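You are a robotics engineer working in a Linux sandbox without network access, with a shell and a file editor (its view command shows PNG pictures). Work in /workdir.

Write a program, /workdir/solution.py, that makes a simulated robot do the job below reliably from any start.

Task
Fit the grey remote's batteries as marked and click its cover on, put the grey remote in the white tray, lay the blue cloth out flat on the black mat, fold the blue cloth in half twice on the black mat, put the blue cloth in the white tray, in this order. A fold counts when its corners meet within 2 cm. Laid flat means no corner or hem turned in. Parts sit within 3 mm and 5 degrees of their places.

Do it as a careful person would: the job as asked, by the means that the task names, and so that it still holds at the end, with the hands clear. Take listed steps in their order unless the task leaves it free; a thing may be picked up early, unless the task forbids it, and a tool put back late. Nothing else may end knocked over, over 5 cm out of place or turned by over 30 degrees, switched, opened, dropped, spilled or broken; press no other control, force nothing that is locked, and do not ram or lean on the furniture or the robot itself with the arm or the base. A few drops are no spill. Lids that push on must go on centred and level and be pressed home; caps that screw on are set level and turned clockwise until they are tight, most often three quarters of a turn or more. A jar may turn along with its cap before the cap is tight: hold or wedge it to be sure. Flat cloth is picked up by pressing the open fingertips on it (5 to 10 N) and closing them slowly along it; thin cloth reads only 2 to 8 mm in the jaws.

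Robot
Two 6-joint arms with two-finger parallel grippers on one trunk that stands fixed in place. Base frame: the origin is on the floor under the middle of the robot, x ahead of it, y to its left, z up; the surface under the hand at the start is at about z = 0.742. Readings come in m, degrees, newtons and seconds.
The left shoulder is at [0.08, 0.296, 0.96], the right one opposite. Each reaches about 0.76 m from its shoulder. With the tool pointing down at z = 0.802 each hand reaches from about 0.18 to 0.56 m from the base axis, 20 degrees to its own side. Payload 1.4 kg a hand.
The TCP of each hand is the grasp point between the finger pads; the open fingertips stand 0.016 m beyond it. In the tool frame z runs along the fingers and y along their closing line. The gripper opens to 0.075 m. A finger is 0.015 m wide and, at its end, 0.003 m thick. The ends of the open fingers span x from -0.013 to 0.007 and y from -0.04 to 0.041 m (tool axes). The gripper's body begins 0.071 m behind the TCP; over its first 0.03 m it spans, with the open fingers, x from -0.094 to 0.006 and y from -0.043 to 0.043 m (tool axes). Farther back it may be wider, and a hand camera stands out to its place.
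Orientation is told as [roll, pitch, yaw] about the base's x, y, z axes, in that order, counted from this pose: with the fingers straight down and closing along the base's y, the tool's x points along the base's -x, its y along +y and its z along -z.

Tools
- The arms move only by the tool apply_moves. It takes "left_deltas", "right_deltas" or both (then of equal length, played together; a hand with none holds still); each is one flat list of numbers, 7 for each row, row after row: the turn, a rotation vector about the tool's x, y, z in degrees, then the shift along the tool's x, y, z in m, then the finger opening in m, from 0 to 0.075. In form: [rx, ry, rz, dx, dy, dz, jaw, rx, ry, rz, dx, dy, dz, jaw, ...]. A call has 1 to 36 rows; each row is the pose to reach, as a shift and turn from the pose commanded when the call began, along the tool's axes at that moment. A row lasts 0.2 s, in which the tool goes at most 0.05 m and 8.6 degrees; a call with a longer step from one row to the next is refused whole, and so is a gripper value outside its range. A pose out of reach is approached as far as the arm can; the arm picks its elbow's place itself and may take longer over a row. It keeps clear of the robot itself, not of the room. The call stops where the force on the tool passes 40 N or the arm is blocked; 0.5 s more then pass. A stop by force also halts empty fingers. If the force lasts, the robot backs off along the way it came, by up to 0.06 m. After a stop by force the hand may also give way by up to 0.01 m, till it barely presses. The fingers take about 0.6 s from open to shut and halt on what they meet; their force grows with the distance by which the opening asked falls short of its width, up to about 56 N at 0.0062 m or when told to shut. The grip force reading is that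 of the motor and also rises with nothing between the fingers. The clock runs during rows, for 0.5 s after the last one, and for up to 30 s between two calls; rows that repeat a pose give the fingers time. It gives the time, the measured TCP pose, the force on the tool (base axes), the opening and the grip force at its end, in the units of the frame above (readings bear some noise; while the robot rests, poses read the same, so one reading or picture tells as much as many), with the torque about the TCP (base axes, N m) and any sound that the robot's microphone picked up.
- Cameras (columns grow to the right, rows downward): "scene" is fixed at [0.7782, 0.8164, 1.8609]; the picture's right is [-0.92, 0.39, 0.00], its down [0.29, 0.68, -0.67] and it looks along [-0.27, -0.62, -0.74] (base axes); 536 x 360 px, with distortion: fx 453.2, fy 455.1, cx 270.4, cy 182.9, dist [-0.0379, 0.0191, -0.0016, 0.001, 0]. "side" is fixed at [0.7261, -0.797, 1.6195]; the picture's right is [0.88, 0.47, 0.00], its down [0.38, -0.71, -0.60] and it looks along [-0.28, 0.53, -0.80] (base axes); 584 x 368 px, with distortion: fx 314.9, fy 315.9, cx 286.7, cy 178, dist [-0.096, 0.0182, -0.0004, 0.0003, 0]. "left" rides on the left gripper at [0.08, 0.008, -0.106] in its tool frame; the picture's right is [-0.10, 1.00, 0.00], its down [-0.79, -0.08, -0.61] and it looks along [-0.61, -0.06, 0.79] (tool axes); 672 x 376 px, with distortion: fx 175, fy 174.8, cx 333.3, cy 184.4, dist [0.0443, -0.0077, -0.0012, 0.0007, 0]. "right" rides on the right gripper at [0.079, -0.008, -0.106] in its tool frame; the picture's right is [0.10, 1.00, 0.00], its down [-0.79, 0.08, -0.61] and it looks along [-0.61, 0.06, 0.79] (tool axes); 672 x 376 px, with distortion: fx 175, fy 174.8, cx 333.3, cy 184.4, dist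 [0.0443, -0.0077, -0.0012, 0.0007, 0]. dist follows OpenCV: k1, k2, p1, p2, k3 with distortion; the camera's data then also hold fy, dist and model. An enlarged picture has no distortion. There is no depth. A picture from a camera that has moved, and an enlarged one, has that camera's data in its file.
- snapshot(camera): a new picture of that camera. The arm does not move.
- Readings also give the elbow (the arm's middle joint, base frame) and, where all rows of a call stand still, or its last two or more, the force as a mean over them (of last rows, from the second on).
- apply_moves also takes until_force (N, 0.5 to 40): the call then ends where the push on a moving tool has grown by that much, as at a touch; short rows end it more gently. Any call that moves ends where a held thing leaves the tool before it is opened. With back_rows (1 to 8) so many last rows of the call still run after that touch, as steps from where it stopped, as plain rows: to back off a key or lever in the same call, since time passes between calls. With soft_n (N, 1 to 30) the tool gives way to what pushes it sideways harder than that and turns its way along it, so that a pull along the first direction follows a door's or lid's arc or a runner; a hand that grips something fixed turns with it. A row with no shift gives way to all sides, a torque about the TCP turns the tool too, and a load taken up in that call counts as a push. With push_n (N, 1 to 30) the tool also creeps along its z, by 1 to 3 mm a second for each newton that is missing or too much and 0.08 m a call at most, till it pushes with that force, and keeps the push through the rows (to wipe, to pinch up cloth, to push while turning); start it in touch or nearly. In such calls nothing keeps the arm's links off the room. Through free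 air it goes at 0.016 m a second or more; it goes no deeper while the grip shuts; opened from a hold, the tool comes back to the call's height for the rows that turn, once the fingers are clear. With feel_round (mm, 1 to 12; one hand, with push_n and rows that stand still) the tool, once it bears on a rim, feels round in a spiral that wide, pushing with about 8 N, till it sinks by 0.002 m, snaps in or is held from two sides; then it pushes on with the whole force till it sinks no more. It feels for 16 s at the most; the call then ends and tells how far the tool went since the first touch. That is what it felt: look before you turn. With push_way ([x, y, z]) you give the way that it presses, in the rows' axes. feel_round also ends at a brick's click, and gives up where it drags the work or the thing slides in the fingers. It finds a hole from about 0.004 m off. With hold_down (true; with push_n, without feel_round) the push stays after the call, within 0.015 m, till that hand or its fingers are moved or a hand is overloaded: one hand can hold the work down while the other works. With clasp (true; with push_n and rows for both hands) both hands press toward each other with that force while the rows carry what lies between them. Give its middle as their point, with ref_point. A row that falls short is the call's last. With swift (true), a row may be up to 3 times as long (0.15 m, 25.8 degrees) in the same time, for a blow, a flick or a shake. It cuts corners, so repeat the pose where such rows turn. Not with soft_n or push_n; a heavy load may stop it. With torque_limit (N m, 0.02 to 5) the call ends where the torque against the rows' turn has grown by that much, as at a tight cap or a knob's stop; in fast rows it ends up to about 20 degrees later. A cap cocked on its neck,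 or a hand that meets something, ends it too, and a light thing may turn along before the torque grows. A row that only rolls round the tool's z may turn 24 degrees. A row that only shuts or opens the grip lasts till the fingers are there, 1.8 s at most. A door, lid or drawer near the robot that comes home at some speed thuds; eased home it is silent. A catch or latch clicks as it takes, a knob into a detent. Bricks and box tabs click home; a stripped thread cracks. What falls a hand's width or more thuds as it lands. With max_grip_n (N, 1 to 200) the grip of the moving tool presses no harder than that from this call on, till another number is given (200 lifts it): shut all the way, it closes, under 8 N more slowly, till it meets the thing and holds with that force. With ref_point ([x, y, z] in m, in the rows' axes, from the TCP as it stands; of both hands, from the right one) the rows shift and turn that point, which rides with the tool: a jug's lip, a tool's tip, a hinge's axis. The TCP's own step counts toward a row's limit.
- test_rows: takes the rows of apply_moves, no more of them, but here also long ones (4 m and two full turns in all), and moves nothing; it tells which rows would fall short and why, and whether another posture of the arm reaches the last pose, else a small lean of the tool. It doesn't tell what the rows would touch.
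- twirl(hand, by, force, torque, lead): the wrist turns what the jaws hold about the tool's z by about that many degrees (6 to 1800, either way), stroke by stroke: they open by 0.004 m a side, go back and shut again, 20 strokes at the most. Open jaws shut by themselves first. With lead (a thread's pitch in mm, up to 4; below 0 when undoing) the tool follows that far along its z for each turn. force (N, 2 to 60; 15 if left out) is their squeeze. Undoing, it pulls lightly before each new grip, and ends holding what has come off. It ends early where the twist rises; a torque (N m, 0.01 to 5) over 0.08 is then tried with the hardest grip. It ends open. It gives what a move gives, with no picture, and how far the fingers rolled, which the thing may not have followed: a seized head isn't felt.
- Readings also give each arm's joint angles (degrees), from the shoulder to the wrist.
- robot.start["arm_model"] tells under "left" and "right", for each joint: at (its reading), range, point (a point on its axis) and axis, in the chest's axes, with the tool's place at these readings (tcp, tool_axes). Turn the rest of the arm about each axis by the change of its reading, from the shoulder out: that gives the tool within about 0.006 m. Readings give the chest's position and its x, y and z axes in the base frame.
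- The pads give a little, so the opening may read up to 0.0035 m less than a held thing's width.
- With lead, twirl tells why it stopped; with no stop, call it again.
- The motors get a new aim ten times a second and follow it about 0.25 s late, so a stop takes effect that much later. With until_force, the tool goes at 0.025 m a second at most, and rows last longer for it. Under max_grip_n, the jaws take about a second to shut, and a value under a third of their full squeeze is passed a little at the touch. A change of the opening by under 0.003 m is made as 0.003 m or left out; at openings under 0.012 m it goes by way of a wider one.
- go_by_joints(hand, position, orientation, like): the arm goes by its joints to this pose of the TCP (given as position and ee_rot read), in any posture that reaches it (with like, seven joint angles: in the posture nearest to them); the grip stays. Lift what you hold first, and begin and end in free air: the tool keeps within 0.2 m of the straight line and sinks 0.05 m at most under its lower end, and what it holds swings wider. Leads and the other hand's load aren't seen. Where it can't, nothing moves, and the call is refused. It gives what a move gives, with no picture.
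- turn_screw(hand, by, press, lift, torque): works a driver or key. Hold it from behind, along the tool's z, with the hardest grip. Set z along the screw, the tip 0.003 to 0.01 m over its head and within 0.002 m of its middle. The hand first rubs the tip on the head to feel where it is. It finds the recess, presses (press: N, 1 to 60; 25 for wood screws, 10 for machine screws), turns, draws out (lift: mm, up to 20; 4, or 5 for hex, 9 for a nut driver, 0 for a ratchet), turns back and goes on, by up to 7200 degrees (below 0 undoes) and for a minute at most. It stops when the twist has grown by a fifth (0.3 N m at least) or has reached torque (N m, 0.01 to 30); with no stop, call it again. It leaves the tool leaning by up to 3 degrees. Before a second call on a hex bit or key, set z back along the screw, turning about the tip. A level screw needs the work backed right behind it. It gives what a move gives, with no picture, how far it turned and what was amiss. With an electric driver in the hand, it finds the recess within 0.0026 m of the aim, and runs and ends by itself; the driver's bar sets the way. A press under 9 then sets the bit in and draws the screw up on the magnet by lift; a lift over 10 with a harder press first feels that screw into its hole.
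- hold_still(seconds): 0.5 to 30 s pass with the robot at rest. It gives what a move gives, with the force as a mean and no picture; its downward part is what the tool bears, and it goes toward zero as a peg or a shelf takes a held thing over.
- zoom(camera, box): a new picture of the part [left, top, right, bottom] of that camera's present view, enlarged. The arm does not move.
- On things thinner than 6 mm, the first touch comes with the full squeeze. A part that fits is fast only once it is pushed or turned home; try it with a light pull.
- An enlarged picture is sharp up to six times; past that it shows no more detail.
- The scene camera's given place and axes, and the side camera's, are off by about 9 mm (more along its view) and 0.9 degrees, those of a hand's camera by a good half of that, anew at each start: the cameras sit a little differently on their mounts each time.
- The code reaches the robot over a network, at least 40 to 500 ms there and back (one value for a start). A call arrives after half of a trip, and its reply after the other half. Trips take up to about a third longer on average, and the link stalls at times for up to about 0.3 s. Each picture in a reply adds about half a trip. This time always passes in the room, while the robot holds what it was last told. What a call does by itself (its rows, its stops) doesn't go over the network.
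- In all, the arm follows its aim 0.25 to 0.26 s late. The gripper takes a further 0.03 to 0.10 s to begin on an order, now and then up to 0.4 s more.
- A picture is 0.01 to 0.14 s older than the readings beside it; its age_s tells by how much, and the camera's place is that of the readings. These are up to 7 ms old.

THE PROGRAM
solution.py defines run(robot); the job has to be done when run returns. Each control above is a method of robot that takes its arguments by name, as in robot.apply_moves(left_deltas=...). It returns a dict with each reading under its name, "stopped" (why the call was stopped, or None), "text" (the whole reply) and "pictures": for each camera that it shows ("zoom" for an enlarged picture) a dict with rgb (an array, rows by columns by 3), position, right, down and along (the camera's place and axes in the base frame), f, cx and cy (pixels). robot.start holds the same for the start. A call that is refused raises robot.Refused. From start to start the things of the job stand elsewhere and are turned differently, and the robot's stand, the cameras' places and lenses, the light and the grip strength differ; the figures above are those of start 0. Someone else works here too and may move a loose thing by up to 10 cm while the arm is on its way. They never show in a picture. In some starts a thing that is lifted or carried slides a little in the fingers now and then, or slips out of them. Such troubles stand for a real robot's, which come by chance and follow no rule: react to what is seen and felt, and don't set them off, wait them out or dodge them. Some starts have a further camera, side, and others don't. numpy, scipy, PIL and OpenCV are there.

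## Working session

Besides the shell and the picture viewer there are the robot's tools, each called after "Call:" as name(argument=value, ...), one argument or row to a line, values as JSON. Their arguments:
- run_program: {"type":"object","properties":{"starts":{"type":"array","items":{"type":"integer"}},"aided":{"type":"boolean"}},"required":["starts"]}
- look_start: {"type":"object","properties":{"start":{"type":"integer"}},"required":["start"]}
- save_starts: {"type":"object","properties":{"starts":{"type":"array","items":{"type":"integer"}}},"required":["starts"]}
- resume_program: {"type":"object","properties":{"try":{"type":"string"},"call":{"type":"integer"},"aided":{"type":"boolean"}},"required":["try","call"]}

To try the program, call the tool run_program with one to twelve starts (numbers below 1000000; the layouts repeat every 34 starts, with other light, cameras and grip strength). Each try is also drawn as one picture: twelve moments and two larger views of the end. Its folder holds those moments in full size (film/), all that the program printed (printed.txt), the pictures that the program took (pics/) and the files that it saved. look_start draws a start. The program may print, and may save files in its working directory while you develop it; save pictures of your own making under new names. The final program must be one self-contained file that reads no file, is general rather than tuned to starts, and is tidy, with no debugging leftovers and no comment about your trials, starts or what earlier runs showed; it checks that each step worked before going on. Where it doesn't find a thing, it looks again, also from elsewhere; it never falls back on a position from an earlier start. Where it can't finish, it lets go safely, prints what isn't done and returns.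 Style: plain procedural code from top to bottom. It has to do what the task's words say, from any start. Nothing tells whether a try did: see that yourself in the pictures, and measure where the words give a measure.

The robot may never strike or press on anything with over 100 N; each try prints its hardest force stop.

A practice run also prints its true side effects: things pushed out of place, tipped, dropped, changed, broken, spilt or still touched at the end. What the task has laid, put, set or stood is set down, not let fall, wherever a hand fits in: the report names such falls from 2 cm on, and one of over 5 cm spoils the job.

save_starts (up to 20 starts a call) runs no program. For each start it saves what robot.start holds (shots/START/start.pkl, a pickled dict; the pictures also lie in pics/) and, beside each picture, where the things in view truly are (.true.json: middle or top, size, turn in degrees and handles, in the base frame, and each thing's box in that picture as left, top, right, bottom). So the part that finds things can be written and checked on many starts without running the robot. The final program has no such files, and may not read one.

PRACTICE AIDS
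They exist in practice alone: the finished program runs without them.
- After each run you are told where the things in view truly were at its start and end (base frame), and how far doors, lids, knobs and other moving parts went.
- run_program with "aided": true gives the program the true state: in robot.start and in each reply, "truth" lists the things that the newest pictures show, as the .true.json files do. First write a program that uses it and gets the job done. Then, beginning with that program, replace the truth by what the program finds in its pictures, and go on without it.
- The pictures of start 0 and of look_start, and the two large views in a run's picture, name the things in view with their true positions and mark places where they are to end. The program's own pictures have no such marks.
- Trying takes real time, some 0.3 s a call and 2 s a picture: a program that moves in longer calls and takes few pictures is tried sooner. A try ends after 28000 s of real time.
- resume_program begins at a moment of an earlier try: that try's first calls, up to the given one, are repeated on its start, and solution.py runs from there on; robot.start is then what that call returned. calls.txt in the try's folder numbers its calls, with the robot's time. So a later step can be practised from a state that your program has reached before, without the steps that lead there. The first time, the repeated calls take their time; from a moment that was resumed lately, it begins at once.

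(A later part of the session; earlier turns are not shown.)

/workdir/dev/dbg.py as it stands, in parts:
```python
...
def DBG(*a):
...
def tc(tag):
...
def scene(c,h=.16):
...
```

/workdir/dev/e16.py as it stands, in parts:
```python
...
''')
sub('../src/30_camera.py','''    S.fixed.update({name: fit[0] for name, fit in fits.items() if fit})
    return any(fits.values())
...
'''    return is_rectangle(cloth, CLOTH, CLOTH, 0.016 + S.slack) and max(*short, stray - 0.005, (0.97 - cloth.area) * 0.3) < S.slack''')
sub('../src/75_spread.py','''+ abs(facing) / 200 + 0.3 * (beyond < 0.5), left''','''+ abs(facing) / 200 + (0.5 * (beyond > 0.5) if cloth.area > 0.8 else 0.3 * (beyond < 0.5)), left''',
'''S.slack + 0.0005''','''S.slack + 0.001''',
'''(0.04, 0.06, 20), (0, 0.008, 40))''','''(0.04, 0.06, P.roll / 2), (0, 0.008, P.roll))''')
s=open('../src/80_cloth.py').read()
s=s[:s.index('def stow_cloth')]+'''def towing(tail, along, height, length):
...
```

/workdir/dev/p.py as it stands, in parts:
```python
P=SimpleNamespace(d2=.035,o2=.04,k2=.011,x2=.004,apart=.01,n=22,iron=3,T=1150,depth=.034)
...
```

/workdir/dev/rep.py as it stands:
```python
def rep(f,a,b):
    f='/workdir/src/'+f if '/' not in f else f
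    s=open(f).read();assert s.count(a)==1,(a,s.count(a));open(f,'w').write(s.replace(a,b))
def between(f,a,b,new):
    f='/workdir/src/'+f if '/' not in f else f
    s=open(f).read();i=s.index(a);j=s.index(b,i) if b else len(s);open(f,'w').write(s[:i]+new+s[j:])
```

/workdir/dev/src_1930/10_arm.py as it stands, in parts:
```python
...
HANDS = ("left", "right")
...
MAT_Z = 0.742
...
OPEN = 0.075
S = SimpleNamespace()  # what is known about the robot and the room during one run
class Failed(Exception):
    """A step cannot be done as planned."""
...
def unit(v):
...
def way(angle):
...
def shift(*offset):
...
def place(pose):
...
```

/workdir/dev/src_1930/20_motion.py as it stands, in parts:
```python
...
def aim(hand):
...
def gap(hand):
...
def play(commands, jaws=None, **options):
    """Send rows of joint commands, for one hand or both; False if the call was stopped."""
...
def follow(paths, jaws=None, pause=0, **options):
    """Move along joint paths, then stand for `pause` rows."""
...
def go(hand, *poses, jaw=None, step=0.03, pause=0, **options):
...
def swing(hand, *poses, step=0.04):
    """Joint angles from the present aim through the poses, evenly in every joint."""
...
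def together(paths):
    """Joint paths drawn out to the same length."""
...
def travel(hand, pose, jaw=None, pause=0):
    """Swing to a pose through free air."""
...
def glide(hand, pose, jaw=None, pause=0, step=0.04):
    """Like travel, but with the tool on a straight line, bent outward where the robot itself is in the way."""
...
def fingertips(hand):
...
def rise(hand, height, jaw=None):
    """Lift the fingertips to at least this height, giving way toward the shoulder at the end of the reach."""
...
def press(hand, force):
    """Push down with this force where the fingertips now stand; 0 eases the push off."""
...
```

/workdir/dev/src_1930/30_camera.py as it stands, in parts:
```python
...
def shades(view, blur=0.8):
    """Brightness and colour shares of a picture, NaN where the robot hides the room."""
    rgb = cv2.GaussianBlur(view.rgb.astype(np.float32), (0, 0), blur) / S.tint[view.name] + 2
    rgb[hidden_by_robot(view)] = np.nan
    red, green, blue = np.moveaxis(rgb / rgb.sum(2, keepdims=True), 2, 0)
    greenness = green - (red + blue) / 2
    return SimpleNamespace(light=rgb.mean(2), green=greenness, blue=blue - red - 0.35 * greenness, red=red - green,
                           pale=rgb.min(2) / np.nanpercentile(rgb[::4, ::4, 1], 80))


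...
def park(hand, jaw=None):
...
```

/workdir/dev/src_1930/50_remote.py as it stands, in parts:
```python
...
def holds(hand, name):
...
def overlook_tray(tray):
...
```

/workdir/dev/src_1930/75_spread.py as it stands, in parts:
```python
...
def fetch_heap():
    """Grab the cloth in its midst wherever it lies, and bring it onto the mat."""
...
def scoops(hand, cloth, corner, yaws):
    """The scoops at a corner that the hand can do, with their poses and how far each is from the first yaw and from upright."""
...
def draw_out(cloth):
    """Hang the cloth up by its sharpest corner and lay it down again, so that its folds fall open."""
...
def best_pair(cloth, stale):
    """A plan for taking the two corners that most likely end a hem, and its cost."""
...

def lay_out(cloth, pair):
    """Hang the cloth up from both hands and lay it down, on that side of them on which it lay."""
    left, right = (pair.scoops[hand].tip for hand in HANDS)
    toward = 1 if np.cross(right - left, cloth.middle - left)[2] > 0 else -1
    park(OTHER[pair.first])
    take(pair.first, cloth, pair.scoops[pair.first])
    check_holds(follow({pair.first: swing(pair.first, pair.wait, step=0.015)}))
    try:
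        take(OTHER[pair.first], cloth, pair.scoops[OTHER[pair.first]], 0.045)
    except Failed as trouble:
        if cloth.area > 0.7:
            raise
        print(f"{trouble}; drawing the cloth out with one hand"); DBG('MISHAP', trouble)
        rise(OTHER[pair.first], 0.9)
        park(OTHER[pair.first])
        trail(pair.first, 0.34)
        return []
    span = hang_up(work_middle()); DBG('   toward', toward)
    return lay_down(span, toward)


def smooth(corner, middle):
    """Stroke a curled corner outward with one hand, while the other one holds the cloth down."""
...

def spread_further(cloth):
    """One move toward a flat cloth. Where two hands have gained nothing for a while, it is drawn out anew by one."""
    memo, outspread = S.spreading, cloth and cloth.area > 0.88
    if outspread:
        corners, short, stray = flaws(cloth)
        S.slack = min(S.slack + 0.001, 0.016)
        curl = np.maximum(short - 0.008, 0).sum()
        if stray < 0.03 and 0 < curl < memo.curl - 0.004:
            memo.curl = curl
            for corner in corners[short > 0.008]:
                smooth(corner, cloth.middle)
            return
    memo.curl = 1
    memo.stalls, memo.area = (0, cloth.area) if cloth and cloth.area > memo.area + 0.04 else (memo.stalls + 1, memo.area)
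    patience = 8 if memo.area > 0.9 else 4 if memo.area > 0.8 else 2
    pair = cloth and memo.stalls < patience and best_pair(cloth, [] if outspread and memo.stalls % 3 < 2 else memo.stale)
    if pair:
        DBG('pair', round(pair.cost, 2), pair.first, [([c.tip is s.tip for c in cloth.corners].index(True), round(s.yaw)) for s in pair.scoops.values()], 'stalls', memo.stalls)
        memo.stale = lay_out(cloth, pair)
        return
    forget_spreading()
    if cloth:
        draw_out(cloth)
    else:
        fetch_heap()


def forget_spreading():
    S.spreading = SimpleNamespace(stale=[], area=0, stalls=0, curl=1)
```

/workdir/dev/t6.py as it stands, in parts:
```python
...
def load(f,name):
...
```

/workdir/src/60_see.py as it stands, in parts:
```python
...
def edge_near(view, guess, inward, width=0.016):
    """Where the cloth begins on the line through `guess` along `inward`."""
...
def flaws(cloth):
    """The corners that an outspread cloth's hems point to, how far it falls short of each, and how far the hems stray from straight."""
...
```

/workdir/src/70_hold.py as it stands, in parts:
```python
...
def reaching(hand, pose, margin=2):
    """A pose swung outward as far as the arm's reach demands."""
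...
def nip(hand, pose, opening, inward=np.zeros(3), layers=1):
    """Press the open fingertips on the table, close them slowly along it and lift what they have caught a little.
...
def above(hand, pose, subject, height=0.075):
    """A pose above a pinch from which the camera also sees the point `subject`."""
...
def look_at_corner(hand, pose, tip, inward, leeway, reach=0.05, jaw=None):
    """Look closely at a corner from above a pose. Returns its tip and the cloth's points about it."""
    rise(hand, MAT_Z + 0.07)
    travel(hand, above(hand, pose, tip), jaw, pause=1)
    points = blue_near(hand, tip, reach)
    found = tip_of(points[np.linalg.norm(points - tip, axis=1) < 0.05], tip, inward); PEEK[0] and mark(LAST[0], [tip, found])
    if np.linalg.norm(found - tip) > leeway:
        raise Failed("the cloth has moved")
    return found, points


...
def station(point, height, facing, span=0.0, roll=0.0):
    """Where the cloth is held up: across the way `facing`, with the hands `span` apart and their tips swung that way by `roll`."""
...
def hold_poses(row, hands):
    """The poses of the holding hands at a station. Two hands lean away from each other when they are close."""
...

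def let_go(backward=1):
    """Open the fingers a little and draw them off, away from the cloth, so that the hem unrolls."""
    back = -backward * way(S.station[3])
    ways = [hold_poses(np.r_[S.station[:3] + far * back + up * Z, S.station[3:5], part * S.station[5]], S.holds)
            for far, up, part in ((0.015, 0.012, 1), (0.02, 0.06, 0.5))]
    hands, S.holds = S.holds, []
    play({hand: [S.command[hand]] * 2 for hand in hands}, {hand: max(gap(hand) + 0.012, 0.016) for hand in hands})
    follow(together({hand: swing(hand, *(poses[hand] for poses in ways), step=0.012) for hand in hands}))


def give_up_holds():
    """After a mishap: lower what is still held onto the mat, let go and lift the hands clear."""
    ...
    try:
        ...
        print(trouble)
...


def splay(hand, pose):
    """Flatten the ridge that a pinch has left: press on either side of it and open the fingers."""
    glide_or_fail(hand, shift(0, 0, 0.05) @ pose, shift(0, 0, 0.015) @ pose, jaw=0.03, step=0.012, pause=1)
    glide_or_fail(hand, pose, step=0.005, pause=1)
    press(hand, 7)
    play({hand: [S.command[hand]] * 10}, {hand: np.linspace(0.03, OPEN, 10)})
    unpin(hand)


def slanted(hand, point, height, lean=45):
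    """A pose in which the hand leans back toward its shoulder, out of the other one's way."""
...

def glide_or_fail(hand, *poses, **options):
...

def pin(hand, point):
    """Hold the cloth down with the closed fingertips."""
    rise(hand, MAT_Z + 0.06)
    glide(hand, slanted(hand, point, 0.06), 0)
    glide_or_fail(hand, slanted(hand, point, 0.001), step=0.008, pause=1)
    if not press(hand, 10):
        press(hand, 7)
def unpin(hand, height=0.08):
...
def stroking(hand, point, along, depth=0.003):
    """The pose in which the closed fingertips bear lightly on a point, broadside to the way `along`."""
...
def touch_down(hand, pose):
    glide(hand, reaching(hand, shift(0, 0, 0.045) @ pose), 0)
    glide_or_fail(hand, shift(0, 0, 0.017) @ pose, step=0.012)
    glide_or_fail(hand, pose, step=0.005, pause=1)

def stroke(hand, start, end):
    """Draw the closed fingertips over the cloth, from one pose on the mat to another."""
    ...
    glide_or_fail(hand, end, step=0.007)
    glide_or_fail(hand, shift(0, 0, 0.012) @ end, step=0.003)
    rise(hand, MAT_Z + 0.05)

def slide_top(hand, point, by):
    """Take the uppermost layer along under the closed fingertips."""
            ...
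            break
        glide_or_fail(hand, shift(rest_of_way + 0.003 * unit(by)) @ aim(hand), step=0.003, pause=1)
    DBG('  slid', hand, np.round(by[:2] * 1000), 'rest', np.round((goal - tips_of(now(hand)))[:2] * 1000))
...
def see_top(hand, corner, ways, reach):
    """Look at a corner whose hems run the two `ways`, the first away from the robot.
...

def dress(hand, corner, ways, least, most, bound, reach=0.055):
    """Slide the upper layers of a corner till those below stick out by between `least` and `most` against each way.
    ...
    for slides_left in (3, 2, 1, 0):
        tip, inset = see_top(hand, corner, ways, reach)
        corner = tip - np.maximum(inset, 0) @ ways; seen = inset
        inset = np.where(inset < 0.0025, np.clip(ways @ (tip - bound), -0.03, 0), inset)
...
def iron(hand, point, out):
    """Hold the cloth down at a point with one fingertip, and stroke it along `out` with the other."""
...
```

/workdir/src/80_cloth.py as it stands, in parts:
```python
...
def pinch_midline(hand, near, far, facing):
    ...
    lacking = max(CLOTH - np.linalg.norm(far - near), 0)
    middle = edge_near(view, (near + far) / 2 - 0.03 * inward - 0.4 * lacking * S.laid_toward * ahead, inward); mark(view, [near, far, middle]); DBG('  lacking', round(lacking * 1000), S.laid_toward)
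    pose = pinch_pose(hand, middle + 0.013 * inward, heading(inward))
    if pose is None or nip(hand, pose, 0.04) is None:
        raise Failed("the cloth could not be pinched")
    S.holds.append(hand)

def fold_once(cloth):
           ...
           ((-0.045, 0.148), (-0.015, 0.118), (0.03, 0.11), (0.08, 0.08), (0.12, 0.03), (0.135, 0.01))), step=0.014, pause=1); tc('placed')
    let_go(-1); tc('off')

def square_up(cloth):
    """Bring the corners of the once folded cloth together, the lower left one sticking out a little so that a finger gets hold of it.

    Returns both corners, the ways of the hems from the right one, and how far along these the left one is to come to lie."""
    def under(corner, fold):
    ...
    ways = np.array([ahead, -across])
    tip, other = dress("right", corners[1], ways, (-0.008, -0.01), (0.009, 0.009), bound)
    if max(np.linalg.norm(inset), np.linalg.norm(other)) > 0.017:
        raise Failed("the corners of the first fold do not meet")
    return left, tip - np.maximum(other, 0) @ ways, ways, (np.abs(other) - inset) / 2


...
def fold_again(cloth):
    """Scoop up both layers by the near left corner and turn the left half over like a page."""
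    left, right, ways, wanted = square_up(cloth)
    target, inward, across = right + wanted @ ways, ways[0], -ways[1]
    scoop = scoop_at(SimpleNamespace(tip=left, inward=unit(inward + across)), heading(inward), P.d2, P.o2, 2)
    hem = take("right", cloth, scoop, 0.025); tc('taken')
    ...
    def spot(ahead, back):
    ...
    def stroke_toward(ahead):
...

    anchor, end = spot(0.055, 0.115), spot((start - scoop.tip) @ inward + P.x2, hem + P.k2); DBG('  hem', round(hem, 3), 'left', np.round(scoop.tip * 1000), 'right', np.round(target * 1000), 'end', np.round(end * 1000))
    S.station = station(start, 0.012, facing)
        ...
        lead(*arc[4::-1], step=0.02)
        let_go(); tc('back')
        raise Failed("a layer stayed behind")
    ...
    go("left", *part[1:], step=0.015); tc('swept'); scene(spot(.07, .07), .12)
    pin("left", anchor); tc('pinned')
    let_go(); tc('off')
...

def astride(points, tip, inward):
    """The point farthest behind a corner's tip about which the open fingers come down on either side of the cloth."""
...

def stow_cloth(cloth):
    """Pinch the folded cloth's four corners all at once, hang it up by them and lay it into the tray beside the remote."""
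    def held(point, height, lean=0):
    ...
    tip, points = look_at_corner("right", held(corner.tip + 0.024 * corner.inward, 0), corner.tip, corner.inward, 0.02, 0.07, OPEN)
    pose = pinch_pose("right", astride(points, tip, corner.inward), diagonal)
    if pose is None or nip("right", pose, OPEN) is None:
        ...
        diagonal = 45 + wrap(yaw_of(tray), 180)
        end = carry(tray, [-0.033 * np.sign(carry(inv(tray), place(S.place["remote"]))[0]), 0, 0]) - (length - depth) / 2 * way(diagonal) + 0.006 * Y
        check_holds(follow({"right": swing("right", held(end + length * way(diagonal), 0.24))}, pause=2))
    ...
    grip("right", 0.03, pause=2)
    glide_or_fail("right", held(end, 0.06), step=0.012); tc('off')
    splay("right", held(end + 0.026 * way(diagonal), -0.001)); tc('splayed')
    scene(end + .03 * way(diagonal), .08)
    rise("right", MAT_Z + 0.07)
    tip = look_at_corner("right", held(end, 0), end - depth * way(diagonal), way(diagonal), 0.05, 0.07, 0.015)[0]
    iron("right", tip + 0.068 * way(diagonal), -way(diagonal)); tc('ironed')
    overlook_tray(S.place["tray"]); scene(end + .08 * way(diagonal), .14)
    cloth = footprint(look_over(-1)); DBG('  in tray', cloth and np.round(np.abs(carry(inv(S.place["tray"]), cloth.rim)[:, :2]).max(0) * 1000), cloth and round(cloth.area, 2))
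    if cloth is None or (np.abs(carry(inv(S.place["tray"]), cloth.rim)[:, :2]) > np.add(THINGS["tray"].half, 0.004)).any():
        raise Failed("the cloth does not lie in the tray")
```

```bash
cd /workdir; cp -r src dev/src_2040; python3 dev/l4.py 136 74 75 77 79 81 | cut -c1-120; python3 dev/l3.py 136 | cut -c1-200
```

```text
== 74
  start  R1 [569 168  -1] R2-1 [110  51  68] L4 [626 330  -1] L3-4 [-82 -44  -1]
    nip left 0.05 gap 0.0027 in 0 up -6 [0, 0, 0, 0, 0, 0, 0, 0]
  now     z1  5  21, 79,85| -77,131, 1|   8,106, 1| D152 top 85 at [ 456 -161]
    nip left 0.04 gap 0.0023 in 6 up -2 [3, 4, 6, 7, 7, 7]
    MISHAP the cloth has moved
  now     R2-1 [  84 -154    2] z1 5 L3-4 [-41 280   3] z4 1
    nip left 0.04 gap 0.0023 in 9 up -6 [0, -2, -2, 3, 8, 11]
    nip right 0.04 gap 0.002 in 9 up -1 [3, 8, 10, 10, 11, 9]
  now     R2-1 [  18 -315    1] z1 1 L3-4 [ -6 305   8] z4 2
  start  R1 [ 331 -270    1] R2-1 [-8  0  3] L4 [335  44   1] L3-4 [-8  2  2]
  slid    R2-1 [-8  0  3] z1 1 L3-4 [-7 -5  5] z4 1
    nip right 0.04 gap 0.0029 in 6 up -2 [2, 3, 5, 6, 7, 6]
  taken   R2-1 [-8  0  3] z1 1 L3-4 [-11  -9  36] z4 17
    hem 0.038 left [333. 41. 744.] right [ 326. -272. 747.] end [ 356. -223. 747.]
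  placed  z1  1  -8,  0, 3|  16, 25,29|  13, 44,25| D53 top 41 at [ 331 -270]
    apart [110, 80, 38, 28, 16, 8, -3, -21, -30, -20, -14]
  off     z1  1  -8, -1, 3|  23, -2,12|   1, 35,37| D50 top 44 at [ 331 -270]
  stroked z1  1  -8, -2, 3|  -2,-10, 2|   8,-11,23| D27 top 25 at [ 331 -270]
  stroked z1  1  -8, -1, 3|  -5, -8, 2|  21,-13,18| D34 top 27 at [ 331 -270]
  stroked z1  1  -8, -2, 1| -14,-15, 1|  15,-24,12| D33 top 25 at [ 331 -270]
  slid    z1  1 -13,  3, 1| -34,  3, 1|  -7, -3,15| D34 top 23 at [ 331 -270]
  slid    z1  1 -15,  3, 1| -50,  7, 1| -28, -1,13| D50 top 22 at [ 331 -270]
  slid    z1  1   1, -2, 1| -30, -3, 1|  -6,-12,12| D31 top 24 at [ 330 -270]
  now     z1  1   1, -2, 1| -30, -3, 1|  -6,-12,12| D31 top 24 at [ 330 -270]
== 75
  start  R1 [ 332 -216    1] R2-1 [-6 -3  9] L4 [329  98   3] L3-4 [-2 -2  3]
  slid    R2-1 [-6 -3  9] z1 1 L3-4 [ 2 -4  5] z4 3
  slid    R2-1 [-6 -3  9] z1 1 L3-4 [ 0 -4  5] z4 3
  slid    R2-1 [-5 -3  9] z1 1 L3-4 [ -1 -13   5] z4 3
    nip right 0.04 gap 0.003 in 9 up -1 [3, 5, 6, 10, 10, 9]
  taken   R2-1 [-6 -2  8] z1 1 L3-4 [-12   3  38] z4 38
    hem 0.041 left [330. 97. 744.] right [ 328. -225. 747.] end [ 356. -173. 747.]
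  placed  z1  1  -5, -2,10|  -1, 27,36|  12, 25,40| D47 top 40 at [ 330 -213]
    apart [108, 81, 33, 19, 8, 4, -5, -11, -8, -17, -30]
  off     z1  1  -6, -2, 2| -10,  0,10|   6, -2, 5| D16 top 38 at [ 330 -213]
  stroked z1  1  -6, -3, 2| -12,  0,11|  -2, -3, 6| D15 top 24 at [ 330 -213]
  stroked z1  1  -6, -3, 2| -12,  0,11|  17,-11, 3| D32 top 24 at [ 330 -213]
  stroked z1  1  -6, -4, 2| -12, -2,11|  12,-15, 3| D28 top 24 at [ 330 -213]
  now     z1  1  -6, -4, 2| -12, -2,11|  12,-15, 4| D28 top 23 at [ 330 -213]
    nip right 0.075 gap 0.0041 in 0 up -3 [0, 0, 0, 0, 0, 0, 0, 0, 0, 0, 0, 0]
  taken   z1 14   5,  7,35|  -3, -2,30|   2,  1,25| D22 top 46 at [ 332 -213]
  placed  z1 16   7,  5,35|  -3, -1,29|   1,  1,25| D20 top 46 at [ 385 -540]
  off     z1  3   8,  2,30|  -5,  3,25|   6,-12,23| D28 top 44 at [ 382 -538]
  splayed z1  3  12, -7,16|  -5, -5,14|   8,-18,17| D24 top 29 at [ 387 -549]
  ironed  z1  3   5,  4,11|  -5,  5,11|   7, -8,10| D17 top 23 at [ 394 -555]
== 77
  start  R1 [ 330 -327    8] R2-1 [-3 -3 11] L4 [326 -11   4] L3-4 [-4 -5  3]
    nip right 0.04 gap 0.002 in 1 up -1 [2, 2, 0, -7, 2, 1]
  taken   R2-1 [-27  15   6] z1 12 L3-4 [-6  9 25] z4 30
    hem 0.032 left [326. -14. 744.] right [ 332. -330. 747.] end [ 360. -287. 747.]
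  placed  z1 12 -27, 15, 6|   2, 34,24|   7, 37,17| D41 top 32 at [ 334 -324]
    apart [119, 90, 47, 35, 22, 13, 6, -5, -16]
  off     z1 10 -25, 15, 5|  -1,  9,21|  -2, 21, 7| D29 top 26 at [ 332 -324]
  stroked z1 10 -25, 15, 5|  -4,  3,20| -12, 19, 9| D29 top 23 at [ 332 -324]
  stroked z1  9 -22, 14, 6|  -3, -2,17|   0, 10, 8| D27 top 26 at [ 331 -325]
  stroked z1  7 -21, 15, 6|  -4, -4,12|  -2,  4,10| D26 top 27 at [ 330 -326]
  slid    z1  7 -21, 14, 5|  -4, -5,12|  -2,  1,11| D26 top 26 at [ 330 -326]
  slid    z1  7 -21, 14, 5|  -4, -6,12|  -2,  0,11| D27 top 26 at [ 330 -326]
  now     z1  7 -21, 14, 5|  -4, -6,12|  -2,  0,11| D27 top 26 at [ 330 -326]
    MISHAP the corners do not lie together
  now     z1  7 -21, 14, 5|  -4, -6,12|  -2,  0,11| D27 top 26 at [ 330 -326]
    MISHAP the corners do not lie together
  now     z1  7 -21, 14, 5|  -4, -6,12|  -2,  0,11| D27 top 26 at [ 330 -326]
    nip right 0.075 gap 0.004 in 0 up -3 [0, 0, 0, 0, 0, 0, 0, 0, 0, 0, 0, 0]
  taken   z1 20  -2,  0,20|   4,  4,32|   8,  8,46| D28 top 46 at [ 325 -323]
  placed  z1 18  -2,  0,17|   3,  4,29|   8,  7,43| D28 top 43 at [ 445 -620]
  off     z1  4  -5,  6, 5|  10,  0,16|  12, -1,25| D27 top 29 at [ 437 -619]
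    MISHAP the right hand cannot reach [ 0.473 -0.592 0.772]
  now     z1  4  -5,  6, 5|  10,  0,16|  12, -1,25| D27 top 29 at [ 437 -619]
== 79
  start  R1 [ 370 -250    9] R2-1 [-7 -5 15] L4 [370  64   2] L3-4 [ -5 -11   1]
    nip right 0.04 gap 0.0026 in 4 up -1 [2, 4, 7, 7, 6, 5]
  taken   R2-1 [-7 -5 15] z1 9 L3-4 [ 7  1 30] z4 25
    hem 0.036 left [370. 63. 744.] right [ 367. -255. 747.] end [ 396. -209. 747.]
  placed  z1  9  -6, -5,16|   3, 31,37|  -4, 34,32| D42 top 37 at [ 370 -250]
    apart [119, 87, 44, 29, 16, 7, 5, -6, -15, -19]
  off     z1  7  -6, -4,13| -13, 18,16| -14, 24, 8| D29 top 21 at [ 369 -251]
  stroked z1  4  -5, -5, 7| -14, 18,12| -13, 24, 4| D30 top 20 at [ 367 -252]
  stroked z1  4  -5, -4, 7| -10, 19,14|  -2, 13, 6| D24 top 19 at [ 367 -253]
  stroked z1  2  -5, -5, 5| -14, 16,12|  -8,  7, 9| D23 top 19 at [ 367 -253]
  slid    z1  2  -5, -6, 4| -16, 13,10| -10,  0, 9| D22 top 21 at [ 367 -253]
  slid    z1  1  -5, -6, 3| -12, 11,12|  -5, -7, 6| D20 top 21 at [ 367 -253]
  now     z1  1  -5, -6, 3| -12, 11,12|  -5, -7, 6| D20 top 21 at [ 367 -253]
    nip right 0.075 gap 0.0042 in 0 up -2 [0, 0, 0, 0, 0, 0, 0, 0, 0, 0, 0, 0]
  taken   z1 17   0,  0,23|   1,  2,30|   1,  0,36| D19 top 36 at [ 365 -253]
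  placed  z1  6  -4, -6,22|  -2, -4,28|  -3, -6,35| D29 top 36 at [ 443 -566]
  off     z1  9   2,-10, 7|  -6, -1,11|  -2, -8,24| D17 top 31 at [ 435 -565]
  splayed z1 10   2,-13, 3|  -8, -2,12|   7,-17,15| D21 top 25 at [ 429 -558]
  ironed  z1  6   4,-12, 3|  -8, -1, 7|   5,-19,10| D22 top 24 at [ 433 -553]
== 81
  start  R1 [ 338 -208    9] R2-1 [-10 -10   7] L4 [330  97   1] L3-4 [-4 -3  5]
  slid    R2-1 [-10 -10   7] z1 9 L3-4 [-4 -5  5] z4 1
    nip right 0.04 gap 0.0026 in 5 up -2 [3, 4, 5, 7, 5, 6]
  taken   R2-1 [-10 -10   6] z1 8 L3-4 [-20 -14  38] z4 34
    hem 0.037 left [332. 95. 744.] right [ 331. -219. 747.] end [ 360. -172. 747.]
  placed  z1 11 -11,-10,16| -12, 21,34|   3, 32,40| D50 top 40 at [ 339 -207]
    apart [118, 86, 43, 28, 15, 7, 3, -13, -21, -13, -14]
  off     z1  9 -10, -9, 7|  -2,-16,12|   5, -3,32| D29 top 40 at [ 339 -208]
  stroked z1  7 -12,-14, 9|  -8,-22,13| -10,-14,22| D24 top 22 at [ 337 -205]
  stroked z1  7 -10,-16, 9|   2,-36, 5|  19,-40,10| D44 top 21 at [ 337 -205]
  stroked z1  6 -11,-15, 6|   1,-38, 3|  13,-41, 7| D43 top 21 at [ 338 -206]
  slid    z1  7 -14, -9, 8|  -6,-23,12|   2,-19,20| D24 top 24 at [ 339 -205]
  slid    z1  6 -14,-10, 8|  -9,-22,12|  -8,-14,20| D24 top 24 at [ 339 -205]
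  slid    z1  4 -16,-16, 5| -12,-27,10| -12,-19,18| D30 top 24 at [ 339 -205]
  now     z1  4 -16,-16, 5| -12,-27,10| -12,-19,18| D30 top 24 at [ 339 -205]
    nip right 0.075 gap 0.0048 in 0 up -3 [0, 0, 0, 0, 0, 0, 0, 0, 0, 0, 0, 0]
  taken   z1 16 -15,-18,36| -15,-21,33| -14,-21,54| D45 top 54 at [ 345 -204]
  placed  z1 15 -17,-17,34| -17,-20,32| -16,-20,54| D46 top 54 at [ 430 -504]
  off     z1  8 -10,-24,12| -13,-26,14| -11,-30,31| D39 top 39 at [ 421 -500]
  splayed z1  7 -13,-24, 7| -10,-30, 3|  -6,-32,15| D33 top 25 at [ 413 -492]
  ironed  z1  6 -11,-23, 4| -10,-30, 3|  -8,-33, 8| D34 top 24 at [ 418 -486]
== 72
 !the remote slipped out of !the battery did not come  n(196) n(190) !the right arm was stopped n(152) n(17,24) n(82,104) n(111,234) n(0.91) n(0.94) !the cloth has moved n(0.94) n(0.94) !the cloth has
 1054 F0/732 p(20,41) o(20,41) n(20,41)
 1122 F1/786 miss[2.-0.][0.-9.] miss[3.1.][3.-6.] miss[2.1.][0.-5.] miss[3.1.][3.-6.] miss[3.3.][3.3.] p(109) o(106) miss[15.22.][15.22.] miss[13.14.][13.14.] miss[16.18.][16.18.] miss[16.15.][16.15.]
 1340 F-1/955
== 73
 !a finger landed on someth n(195) n(148) n(45,189) n(0.95) n(0.94) n(0.95) n(0.95) !the right hand was stoppe n(0.95) n(0.92) n(0.96) n(0.97) n(0.96) n(0.97) n(0.95) n(0.96)
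== 74
 .22 n(152) !the cloth has moved n(71,85) n(1.0)
 562 F0/356 !the cloth could not be pi n(0.99) p(7,8) o(8,8) n(8,8)
 660 F1/431 miss[2.1.][0.-1.] miss[2.7.][0.7.] miss[1.2.][0.0.] p(53) o(50) miss[22.2.][22.-23.] miss[19.0.][19.-2.] miss[-0.2.][-30.0.] miss[19.2.][19.-12.] n(31)
 869 F-1/574 !the cloth is not where it n(146) n(134) n(42,64) n(49,81)
== 75
 .25 n(169) !the cloth could not be pi n(58,82) n(0.97) n(0.96) n(0.96)
 757 F0/437 !the cloth could not be pi n(0.96) p(3,10) o(3,10) n(3,10)
 872 F1/514 miss[2.1.][0.0.] miss[2.3.][0.3.] miss[2.1.][0.0.] miss[2.12.][0.12.] miss[3.3.][3.3.] p(48) o(17) miss[2.1.][0.-6.] n(28)
 1066 F2/644 p(21) o(28) s(24)
== 76
 .26 n(158) n(115,172) n(78,120) n(98,175) n(127,138) !the cloth could not be pi n(127,138) n(0.99) n(0.98)
 805 F0/575 p(17,21) o(17,21) n(17,21)
 868 F1/625 miss[2.8.][0.8.] miss[6.1.][6.-4.] p(42) o(21) miss[20.0.][20.-2.] miss[14.2.][14.0.] miss[6.2.][6.0.] n(21)
 1034 F2/748 p(32) o(32) !the right hand cannot rea n(32)
 1093 F-1/800 n(51) !the cloth has moved n(82,143)
== 77
 !the cover is not home !the cover slipped out of  !the cover is not home !the remote did not come u n(184) n(157) n(84,175) n(0.87) !the right hand was stoppe n(0.87) n(0.97)
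 904 F0/551 !the cloth could not be pi n(0.93)
 969 F-1/598 n(0.94) n(0.95)
 1120 F0/685 !the cloth could not be pi n(0.95) p(6,6) o(5,6) n(5,6)
 1225 F1/761 miss[1.6.][-1.6.] miss[1.2.][0.-4.] p(42) o(30) miss[1.8.][-2.8.] miss[1.6.][-2.6.] miss[3.6.][3.6.] n(28)
 1399 F2/880 !the corners do not lie to n(28) !the corners do not lie to n(28) p(29) o(27) !the right hand cannot rea n(27)
 1493 F-1/954
== 78
 .2 !the left arm was stopped  n(171) n(167) n(110,180) !the cloth has moved n(110,180) !the cloth has moved n(110,180) n(48,133) n(77,201) n(0.82) n(0.9) n(0.9) !the cloth is not where it n(0.9) !the
 857 F0/638 !the cloth could not be pi n(0.87)
 908 F-1/685 n(0.89) n(0.92)
 1010 F0/751 p(30,52) o(30,52) n(30,52)
 1073 F1/799 miss[-1.2.][0.0.] miss[-0.4.][0.4.] miss[-3.3.][0.3.] miss[0.4.][0.4.] miss[1.1.][-18.0.] miss[2.2.][0.0.] !a layer stayed behind n(34,53)
 1179 F-1/888
== 79
 .24 n(159) !an arm was stopped while  n(149) n(99,148) n(0.93) n(0.91) n(0.94) n(0.95)
 948 F0/547 !the cloth could not be pi n(0.95) p(10,12) o(10,12) n(10,12)
 1057 F1/622 miss[1.8.][0.8.] miss[2.2.][0.-5.] p(43) o(30) miss[4.14.][4.14.] miss[1.7.][-7.7.] miss[1.2.][-3.-4.] n(20)
 1240 F2/740 p(30) o(18) s(21)
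== 80
 .25 n(56,141) n(82,89) n(49,164) !the cloth is not where it n(119,149) n(0.92) n(0.93) n(0.96) n(0.97) n(0.95) n(0.98)
 1007 F0/648 p(15,22) o(16,22) n(16,22)
 1076 F1/700 miss[-1.3.][0.3.] miss[0.2.][0.0.] miss[-0.2.][0.0.] miss[4.11.][4.11.] miss[2.14.][0.14.] miss[2.2.][0.0.] p(60) o(46) miss[3.9.][3.9.] miss[3.1.][3.-3.] n(40)
 1275 F2/853 !the corners do not lie to n(40) !the corners do not lie to n(40) !the corners do not lie to n(40) n(154)
== 81
 .26 n(169) !the cloth has moved n(31,130) n(0.56) n(0.89) n(0.89) n(0.98) n(0.97) n(0.97) n(0.95)
 902 F0/612 p(7,14) o(7,14) n(7,14)
 963 F1/662 miss[2.4.][-1.4.] miss[2.6.][-0.6.] miss[1.2.][0.-1.] p(50) o(30) miss[12.-2.][12.-30.] miss[10.2.][10.-6.] miss[6.7.][6.7.] miss[6.7.][6.7.] n(30)
 1151 F2/805 p(46) o(39) s(33)
== 82
 .25 n(176) n(0.59) n(0.76) n(0.99)
 764 F0/425 !the cloth could not be pi n(0.94)
 831 F-1/472 n(0.98)
 912 F0/518 p(6,8) o(6,8) n(6,8)
 988 F1/568 miss[-0.8.][0.8.] miss[2.2.][0.-3.] p(54) o(31) miss[18.1.][18.-7.] miss[12.3.][12.3.] miss[14.1.][14.0.] miss[6.3.][6.3.] n(37)
 1218 F2/700 p(5,26) o(13,25) s(9,23) !the cloth does not lie in n(14,20)
 1328 F-1/776
== 83
 .26 n(149) n(130,185) n(135,183) !the cloth could not be pi n(135,183) !the cloth could not be pi n(135,183) n(134,156) !the cloth has moved n(134,156) !the cloth has moved n(134,156) n(112,119) n(10
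 934 F0/633 p(3,19) o(2,19) n(2,19)
 1002 F1/683 miss[3.0.][3.0.] miss[1.1.][0.0.] miss[2.1.][0.0.] miss[1.4.][0.4.] miss[1.2.][0.0.] p(61) o(45) miss[27.-1.][27.-11.] miss[27.2.][27.0.] miss[16.1.][16.0.] miss[-1.2.][-30.0.] n(36)
 1227 F2/847 p(5,9) o(10,11) !the right hand cannot rea n(10,11)
 1288 F-1/899
```

```bash
cd /workdir; cat dev/hd.py; cat > dev/t30.py <<'E'
exec(open('/workdir/dev/hd.py').read())
import glob
for f in sorted(glob.glob('/workdir/runs/136_start*/s*.sv')):
    cloth,tcs,t,mat,views=pickle.load(open(f,'rb'))
    if cloth is None or tcs is None or not .42<cloth.area<.6: continue
    d=sorted(np.linalg.norm(tcs[i]-tcs[j]) for i in range(4) for j in range(i))
    if d[1]>.03: continue
    c=flaws(cloth)[0]
    r=np.argsort(tcs[:,1]);R,L=tcs[r[:2]],tcs[r[2:]]
    R=R[np.argsort(R[:,2])];L=L[np.argsort(L[:,2])]
    print(f[-18:],'len L %.0f R %.0f w %.0f'%(np.linalg.norm(c[3]-c[0])*1e3,np.linalg.norm(c[2]-c[1])*1e3,np.linalg.norm(c[0]-c[1])*1e3),'top-bot L',np.round((L[1]-L[0])*1e3),'R',np.round((R[1]-R[0])*1e3))
E
OMP_NUM_THREADS=1 python3 dev/t30.py; grep -h -B3 'MISHAP the cloth could not be pinched' runs/136_start7[4579]/log.txt runs/136_start82/log.txt | grep -E 'nip|lacking' | cut -c1-110
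```

```text
import sys,glob,pickle,json
exec(''.join(open(f).read() for f in sorted(glob.glob('/workdir/src/[1-8]*.py'))))
exec(open('/workdir/dev/dbg.py').read())
36_start74/s016.sv len L 155 R 154 w 316 top-bot L [-8.  2.  1.] R [-8. -0.  2.]
36_start75/s018.sv len L 152 R 156 w 317 top-bot L [2. 2. 0.] R [-6. -3.  8.]
36_start76/s017.sv len L 153 R 156 w 319 top-bot L [-2. -7. 15.] R [ 3. -5. 20.]
36_start77/s027.sv len L 158 R 152 w 320 top-bot L [4. 5. 1.] R [-3. -3.  3.]
36_start79/s020.sv len L 155 R 157 w 320 top-bot L [ 5. 11.  1.] R [-7. -5.  6.]
36_start80/s019.sv len L 156 R 160 w 317 top-bot L [19. -6. 10.] R [ 7. 14.  2.]
36_start81/s018.sv len L 158 R 151 w 315 top-bot L [-4. -4.  4.] R [10. 10.  2.]
36_start82/s021.sv len L 153 R 153 w 314 top-bot L [2. 8. 0.] R [-4. -1.  5.]
36_start83/s022.sv len L 150 R 154 w 314 top-bot L [18. -7.  1.] R [-2.  1.  1.]
[  567|1020]   lacking 5 1
[  585|1053]   nip left 0.04 gap 0.0 in 0 up -5 [0, 0, 0, 0, 0, 0]
[  481| 725]   nip right 0.04 gap 0.0022 in 7 up -3 [3, 4, 4, 6, 6, 6]
[  788|1258]   nip left 0.04 gap 0.0 in 0 up -2 [0, 0, 0, 0, 0, 0]
[  958|1511]   nip right 0.04 gap 0.0 in 0 up -2 [0, 0, 0, 0, 0, 0]
[ 1124|1765]   lacking 0 1
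[ 1147|1799]   nip left 0.04 gap 0.0 in 0 up -4 [0, 0, 0, 0, 0, 0]
[  953|1601]   lacking 3 1
[  974|1631]   nip left 0.04 gap 0.0 in 0 up -4 [0, 0, 0, 0, 0, 0]
[  798|1347]   lacking 0 1
[  822|1398]   nip right 0.04 gap 0.0 in 0 up -1 [0, 0, 0, 0, 0, 0]
```

```bash
cd /workdir; cat > dev/e1.py <<'E'
import sys; sys.path.insert(0,'dev')
from rep import *
between('70_hold.py','def let_go(','def give_up_holds(','''def let_go(backward=1, hem=0.032, height=0.012):
    """Open the fingers a little and draw them off along the mat, away from the cloth, so that the hem unrolls."""
    back = -backward * way(S.station[3])
    ways = [hold_poses(station(S.station[:3] + far * back, high, *S.station[3:5], part * S.station[5]), S.holds)
            for far, high, part in ((hem / 2, 0.012, 0.8), (hem, height, 0.6), (hem + 0.005, 0.07, 0.5))]
    hands, S.holds = S.holds, []
    play({hand: [S.command[hand]] * 2 for hand in hands}, {hand: max(gap(hand) + 0.012, 0.016) for hand in hands})
    follow(together({hand: swing(hand, *(poses[hand] for poses in ways), step=0.012) for hand in hands}))


''')
rep('70_hold.py','''def pin(hand, point):
    """Hold the cloth down with the closed fingertips."""
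    rise(hand, MAT_Z + 0.06)
    glide(hand, slanted(hand, point, 0.06), 0)
    glide_or_fail(hand, slanted(hand, point, 0.001), step=0.008, pause=1)
''','''def pin(hand, *points):
    """Hold the cloth down with the closed fingertips, after drawing it from the first point to the last."""
    rise(hand, MAT_Z + 0.06)
    glide(hand, slanted(hand, points[0], 0.06), 0)
    glide_or_fail(hand, *(slanted(hand, point, 0.001) for point in points), step=0.007, pause=1)
''')
between('70_hold.py','def splay(','def slanted(','''def splay(hand, pose):
    """Flatten the ridge that a pinch has left: press on either side of it and open the fingers."""
    glide_or_fail(hand, *(reaching(hand, shift(0, 0, up) @ pose) for up in (0.05, 0.015)), jaw=0.03, step=0.012, pause=1)
    glide_or_fail(hand, pose, step=0.005, pause=1)
    press(hand, 7)
    play({hand: [S.command[hand]] * 10}, {hand: np.linspace(0.03, OPEN, 10)})
    unpin(hand)


''')
rep('70_hold.py','''    glide_or_fail(hand, shift(0, 0, 0.017) @ pose, step=0.012)
''','''    glide_or_fail(hand, reaching(hand, shift(0, 0, 0.017) @ pose), step=0.012)
''')
rep('70_hold.py','''    glide_or_fail(hand, shift(0, 0, 0.012) @ end, step=0.003)
''','''    glide_or_fail(hand, reaching(hand, shift(0, 0, 0.012) @ end), step=0.003)
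''')
rep('70_hold.py','''        glide_or_fail(hand, shift(rest_of_way + 0.003 * unit(by)) @ aim(hand), step=0.003, pause=1)''','''        glide_or_fail(hand, reaching(hand, shift(rest_of_way + 0.003 * unit(by)) @ aim(hand)), step=0.003, pause=1)''')
rep('70_hold.py','''travel(hand, above(hand, pose, tip), jaw, pause=1)''','''travel(hand, above(hand, pose, tip), jaw, pause=2)''')
rep('70_hold.py','''def dress(hand, corner, ways, least, most, bound, reach=0.055):''','''def dress(hand, corner, ways, least, most, bound):''')
rep('70_hold.py','''        tip, inset = see_top(hand, corner, ways, reach)
        corner = tip''','''        tip, inset = see_top(hand, corner, ways, 0.055)
        corner = tip''')

rep('75_spread.py','''def lay_out(cloth, pair):
    """Hang the cloth up from both hands and lay it down, on that side of them on which it lay."""
    left, right = (pair.scoops[hand].tip for hand in HANDS)
    toward = 1 if np.cross(right - left, cloth.middle - left)[2] > 0 else -1
''','''def lay_out(cloth, pair, turn_over):
    """Hang the cloth up from both hands and lay it down, with the same face up or with the other."""
    left, right = (pair.scoops[hand].tip for hand in HANDS)
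    toward = 1 if (np.cross(right - left, cloth.middle - left)[2] > 0) != turn_over else -1
''')
between('75_spread.py','def spread_further(','def forget_spreading(','''def spread_further(cloth):
    """One move toward a flat cloth. Where two hands have gained nothing for a while, it is drawn out anew by one.

    A corner that stroking does not bring out is tucked under; the cloth is then turned over, so that it comes to lie on top."""
    memo, outspread, tucked = S.spreading, cloth and cloth.area > 0.88, False
    if outspread:
        corners, short, stray = flaws(cloth)
        S.slack = min(S.slack + 0.0005, 0.015)
        curl = np.maximum(short - 0.007, 0).sum()
        if stray < 0.03 and 0 < curl < memo.curl - 0.004:
            memo.curl = curl
            for corner in corners[short > 0.007]:
                smooth(corner, cloth.middle)
            return
        tucked = memo.curl < 1 and short.max() > S.slack; DBG('  tucked', tucked)
    memo.curl = 1
    memo.stalls, memo.area = (0, cloth.area) if cloth and cloth.area > memo.area + 0.04 else (memo.stalls + 1, memo.area)
    patience = 8 if memo.area > 0.9 else 4 if memo.area > 0.8 else 2
    pair = cloth and memo.stalls < patience and best_pair(cloth, [] if outspread and memo.stalls % 3 < 2 else memo.stale)
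    if pair:
        DBG('pair', round(pair.cost, 2), pair.first, [([c.tip is s.tip for c in cloth.corners].index(True), round(s.yaw)) for s in pair.scoops.values()], 'stalls', memo.stalls)
        memo.stale = lay_out(cloth, pair, tucked)
        return
    forget_spreading()
    if cloth:
        draw_out(cloth)
    else:
        fetch_heap()


''')

rep('80_cloth.py','''    middle = edge_near(view, (near + far) / 2 - 0.03 * inward - 0.4 * lacking * S.laid_toward * ahead, inward);''','''    middle = edge_near(view, (near + far) / 2 - 0.03 * inward - (0.0035 + 0.4 * lacking * S.laid_toward) * ahead, inward);''')
rep('80_cloth.py','''    if pose is None or nip(hand, pose, 0.04) is None:
        raise Failed("the cloth could not be pinched")
    S.holds.append(hand)''','''    if pose is None or all(nip(hand, pose, opening) is None for opening in (0.045, 0.048, 0.058)):
        raise Failed("the cloth could not be pinched")
    S.holds.append(hand)''')
rep('80_cloth.py','let_go(-1); tc','let_go(-1, 0.015, 0.022); tc')
rep('80_cloth.py','''(-0.008, -0.01), (0.009, 0.009), bound)''','''(-0.006, -0.009), (0.009, 0.007), bound)''')
rep('80_cloth.py','''    Returns both corners, the ways of the hems from the right one, and how far along these the left one is to come to lie."""''','''    Returns both corners, the ways of the hems from the right one, the middle between the layers' tips there,
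    and the place where the left corner is to come to lie."""''')
rep('80_cloth.py','''    return left, tip - np.maximum(other, 0) @ ways, ways, (np.abs(other) - inset) / 2
''','''    middle = tip - other / 2 @ ways
    return left, tip - np.maximum(other, 0) @ ways, ways, middle, middle - inset / 2 @ ways
''')
rep('80_cloth.py','''    left, right, ways, wanted = square_up(cloth)
    target, inward, across = right + wanted @ ways, ways[0], -ways[1]
''','''    left, right, ways, middle, target = square_up(cloth)
    inward, across = ways[0], -ways[1]
''')
rep('80_cloth.py','''        let_go(); tc('back')''','''        let_go(-1, 0.04); tc('back')''')
between('80_cloth.py','''    pin("left", anchor); tc('pinned')''','def astride(','''    pin("left", spot(0.055, 0.1), anchor); tc('pinned')
    let_go(1, hem + 0.008); tc('off')
    stroke_toward(0.035)
    park("right"); scene(spot(.07, .07), .12)
    press("left", 0)
    go("left", slanted("left", anchor, 0.017), step=0.006)
    go("left", *sweep[2:], jaw=0.03, step=0.015); scene(spot(.07, .07), .12); tc('swept2')
    pin("left", anchor)
    stroke_toward(0.008)
    unpin("left")
    park("left")
    align_flap(right, ways, middle)


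def align_flap(corner, ways, middle):
    """Slide the turned-over layers till their tips lie about the point `middle`; the lower layers end at `corner`."""
    for slides_left in (2, 1, 0):
        tip, inset = see_top("right", corner, ways, 0.04)
        overhang = ways @ (tip - corner) - inset < -0.004
        miss = ways @ (tip - middle) - np.where(overhang, np.maximum(inset, 0) / 2, 0); DBG('  miss', np.round(inset * 1000), overhang, np.round(miss * 1000))
        if np.linalg.norm(miss) < 0.007 or not slides_left:
            break
        slide_top("right", tip + np.where(miss < 0, 0.04, 0.024) @ ways, -np.clip(miss, -0.025, 0.025) @ ways)
    stroke("right", *[stroking("right", tip + 0.012 * ways.sum(0), ways.sum(0), 0.012)] * 2); tc('patted')
    rise("right", MAT_Z + 0.09)


''')
rep('80_cloth.py','anchor, end = spot(0.055, 0.115),','anchor, end = spot(0.055, 0.12),')
between('80_cloth.py','def astride(','def stow_cloth(','''def astride(points, tip, inward, depth):
    """The point at a depth behind a corner's tip about which the open fingers come down on either side of the cloth."""
    across = np.cross(Z, inward)
    lane = (points[np.abs((points - tip) @ inward - depth) < 0.008] - tip) @ across
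    if not len(lane):
        raise Failed("the cloth is not where it was")
    DBG('  lane', round(np.ptp(lane) * 1000))
    return tip + depth * inward + (lane.min() + lane.max()) / 2 * across


''')
rep('80_cloth.py','astride(points, tip, corner.inward)','astride(points, tip, corner.inward, P.depth)')
rep('80_cloth.py','[-0.033 * np.sign','[-0.023 * np.sign')
between('80_cloth.py','''    glide_or_fail("right", held(end, 0.06), step=0.012); tc('off')''','''    overlook_tray(S.place["tray"]); scene''','''    glide_or_fail("right", held(end, 0.06), step=0.012); tc('off')
    try:
        splay("right", held(end + 0.026 * way(diagonal), -0.001)); tc('splayed')
        scene(end + .03 * way(diagonal), .08)
        rise("right", MAT_Z + 0.07)
        tip = look_at_corner("right", held(end, 0), end - depth * way(diagonal), way(diagonal), 0.05, 0.07, 0.015)[0]
        iron("right", tip + 0.068 * way(diagonal), -way(diagonal)); tc('ironed')
    except Failed as trouble:
        print(f"{trouble}; the cloth stays as it lies"); DBG('MISHAP', trouble)
        unpin("right")
''')
rep('30_camera.py','np.nanpercentile(rgb[::4, ::4, 1], 80))','np.nanpercentile(np.append(rgb[::4, ::4, 1], 99), 80))')
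E
python3 dev/e1.py; grep -n "dress(\|let_go(" src/*.py | cut -c1-150; grep -n "def overlook_tray" -A32 src/50_remote.py; grep -n "def find_tray" -A25 src/*.py | cut -c1-170
```

```text
src/70_hold.py:182:def let_go(backward=1, hem=0.032, height=0.012):
src/70_hold.py:293:def dress(hand, corner, ways, least, most, bound):
src/75_spread.py:22:    let_go()
src/75_spread.py:129:    let_go(toward)
src/80_cloth.py:38:    let_go(-1, 0.015, 0.022); tc('off')
src/80_cloth.py:54:    tip, inset = dress("left", corners[0], ways, (-0.005, 0.0045), (0.008, 0.0115), under(corners[0], corners[3]))
src/80_cloth.py:59:    tip, other = dress("right", corners[1], ways, (-0.006, -0.009), (0.009, 0.007), bound)
src/80_cloth.py:98:        let_go(-1, 0.04); tc('back')
src/80_cloth.py:112:    let_go(1, hem + 0.008); tc('off')
585:def overlook_tray(tray):
586-    reach = unit(at_height(place(tray) - SHOULDER["right"], 0))
587-    options = (tool(at_height(place(tray) - reach * back, z), heading(reach), 5) for back in (0.03, 0.06, 0.1, 0.14) for z in (1.0, 0.95))
588-    travel("right", first((pose for pose in options if reachable("right", pose)), "the tray is out of reach"), pause=2)
589-
590-
591-def find_tray():
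592-    """Spot the tray and fit its outline from above."""
593-    tray = search("right", "tray")
594-    overlook_tray(tray)
595-    return see_tray(tray)
596-
597-
598-def tray_has_moved():
599-    before = S.place["tray"]
600-    corners = frame_of("tray", before), frame_of("tray", see_tray(before))
601-    return np.linalg.norm(corners[0][:, None] - corners[1], axis=2).min(1).max() > 0.016
602-
603-
604-def stow_remote():
605-    """Set the remote across one end of the tray, the near one if the arm can."""
606-    tray = find_tray()
607-    goals = [tray @ shift(along, 0, 0.004) @ turn(2, yaw) for along in (0.103, 0.09, -0.103, 0.075, -0.08) for yaw in (90, -90)]
608-    for goals in (goals[:2], goals[:6], goals):
609-        if S.place.get("remote") is None:
610-            search("right", "remote")
611-        if plan("right", "remote", S.place["remote"], goals)[0] is not None:
612-            break
613-    goal = fetch("right", "remote", goals)
614-    carry_to(shift(0, 0, CARRY) @ goal @ inv(S.load.held))
615-    if tray_has_moved():
616-        raise Failed("the tray has moved")
617-    put_down(goal)
src/50_remote.py:591:def find_tray():
src/50_remote.py-592-    """Spot the tray and fit its outline from above."""
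src/50_remote.py-593-    tray = search("right", "tray")
src/50_remote.py-594-    overlook_tray(tray)
src/50_remote.py-595-    return see_tray(tray)
src/50_remote.py-596-
src/50_remote.py-597-
src/50_remote.py-598-def tray_has_moved():
src/50_remote.py-599-    before = S.place["tray"]
src/50_remote.py-600-    corners = frame_of("tray", before), frame_of("tray", see_tray(before))
src/50_remote.py-601-    return np.linalg.norm(corners[0][:, None] - corners[1], axis=2).min(1).max() > 0.016
src/50_remote.py-602-
src/50_remote.py-603-
src/50_remote.py-604-def stow_remote():
src/50_remote.py-605-    """Set the remote across one end of the tray, the near one if the arm can."""
src/50_remote.py-606-    tray = find_tray()
src/50_remote.py-607-    goals = [tray @ shift(along, 0, 0.004) @ turn(2, yaw) for along in (0.103, 0.09, -0.103, 0.075, -0.08) for yaw in (90, -90)]
src/50_remote.py-608-    for goals in (goals[:2], goals[:6], goals):
src/50_remote.py-609-        if S.place.get("remote") is None:
src/50_remote.py-610-            search("right", "remote")
src/50_remote.py-611-        if plan("right", "remote", S.place["remote"], goals)[0] is not None:
src/50_remote.py-612-            break
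src/50_remote.py-613-    goal = fetch("right", "remote", goals)
src/50_remote.py-614-    carry_to(shift(0, 0, CARRY) @ goal @ inv(S.load.held))
src/50_remote.py-615-    if tray_has_moved():
src/50_remote.py-616-        raise Failed("the tray has moved")
```

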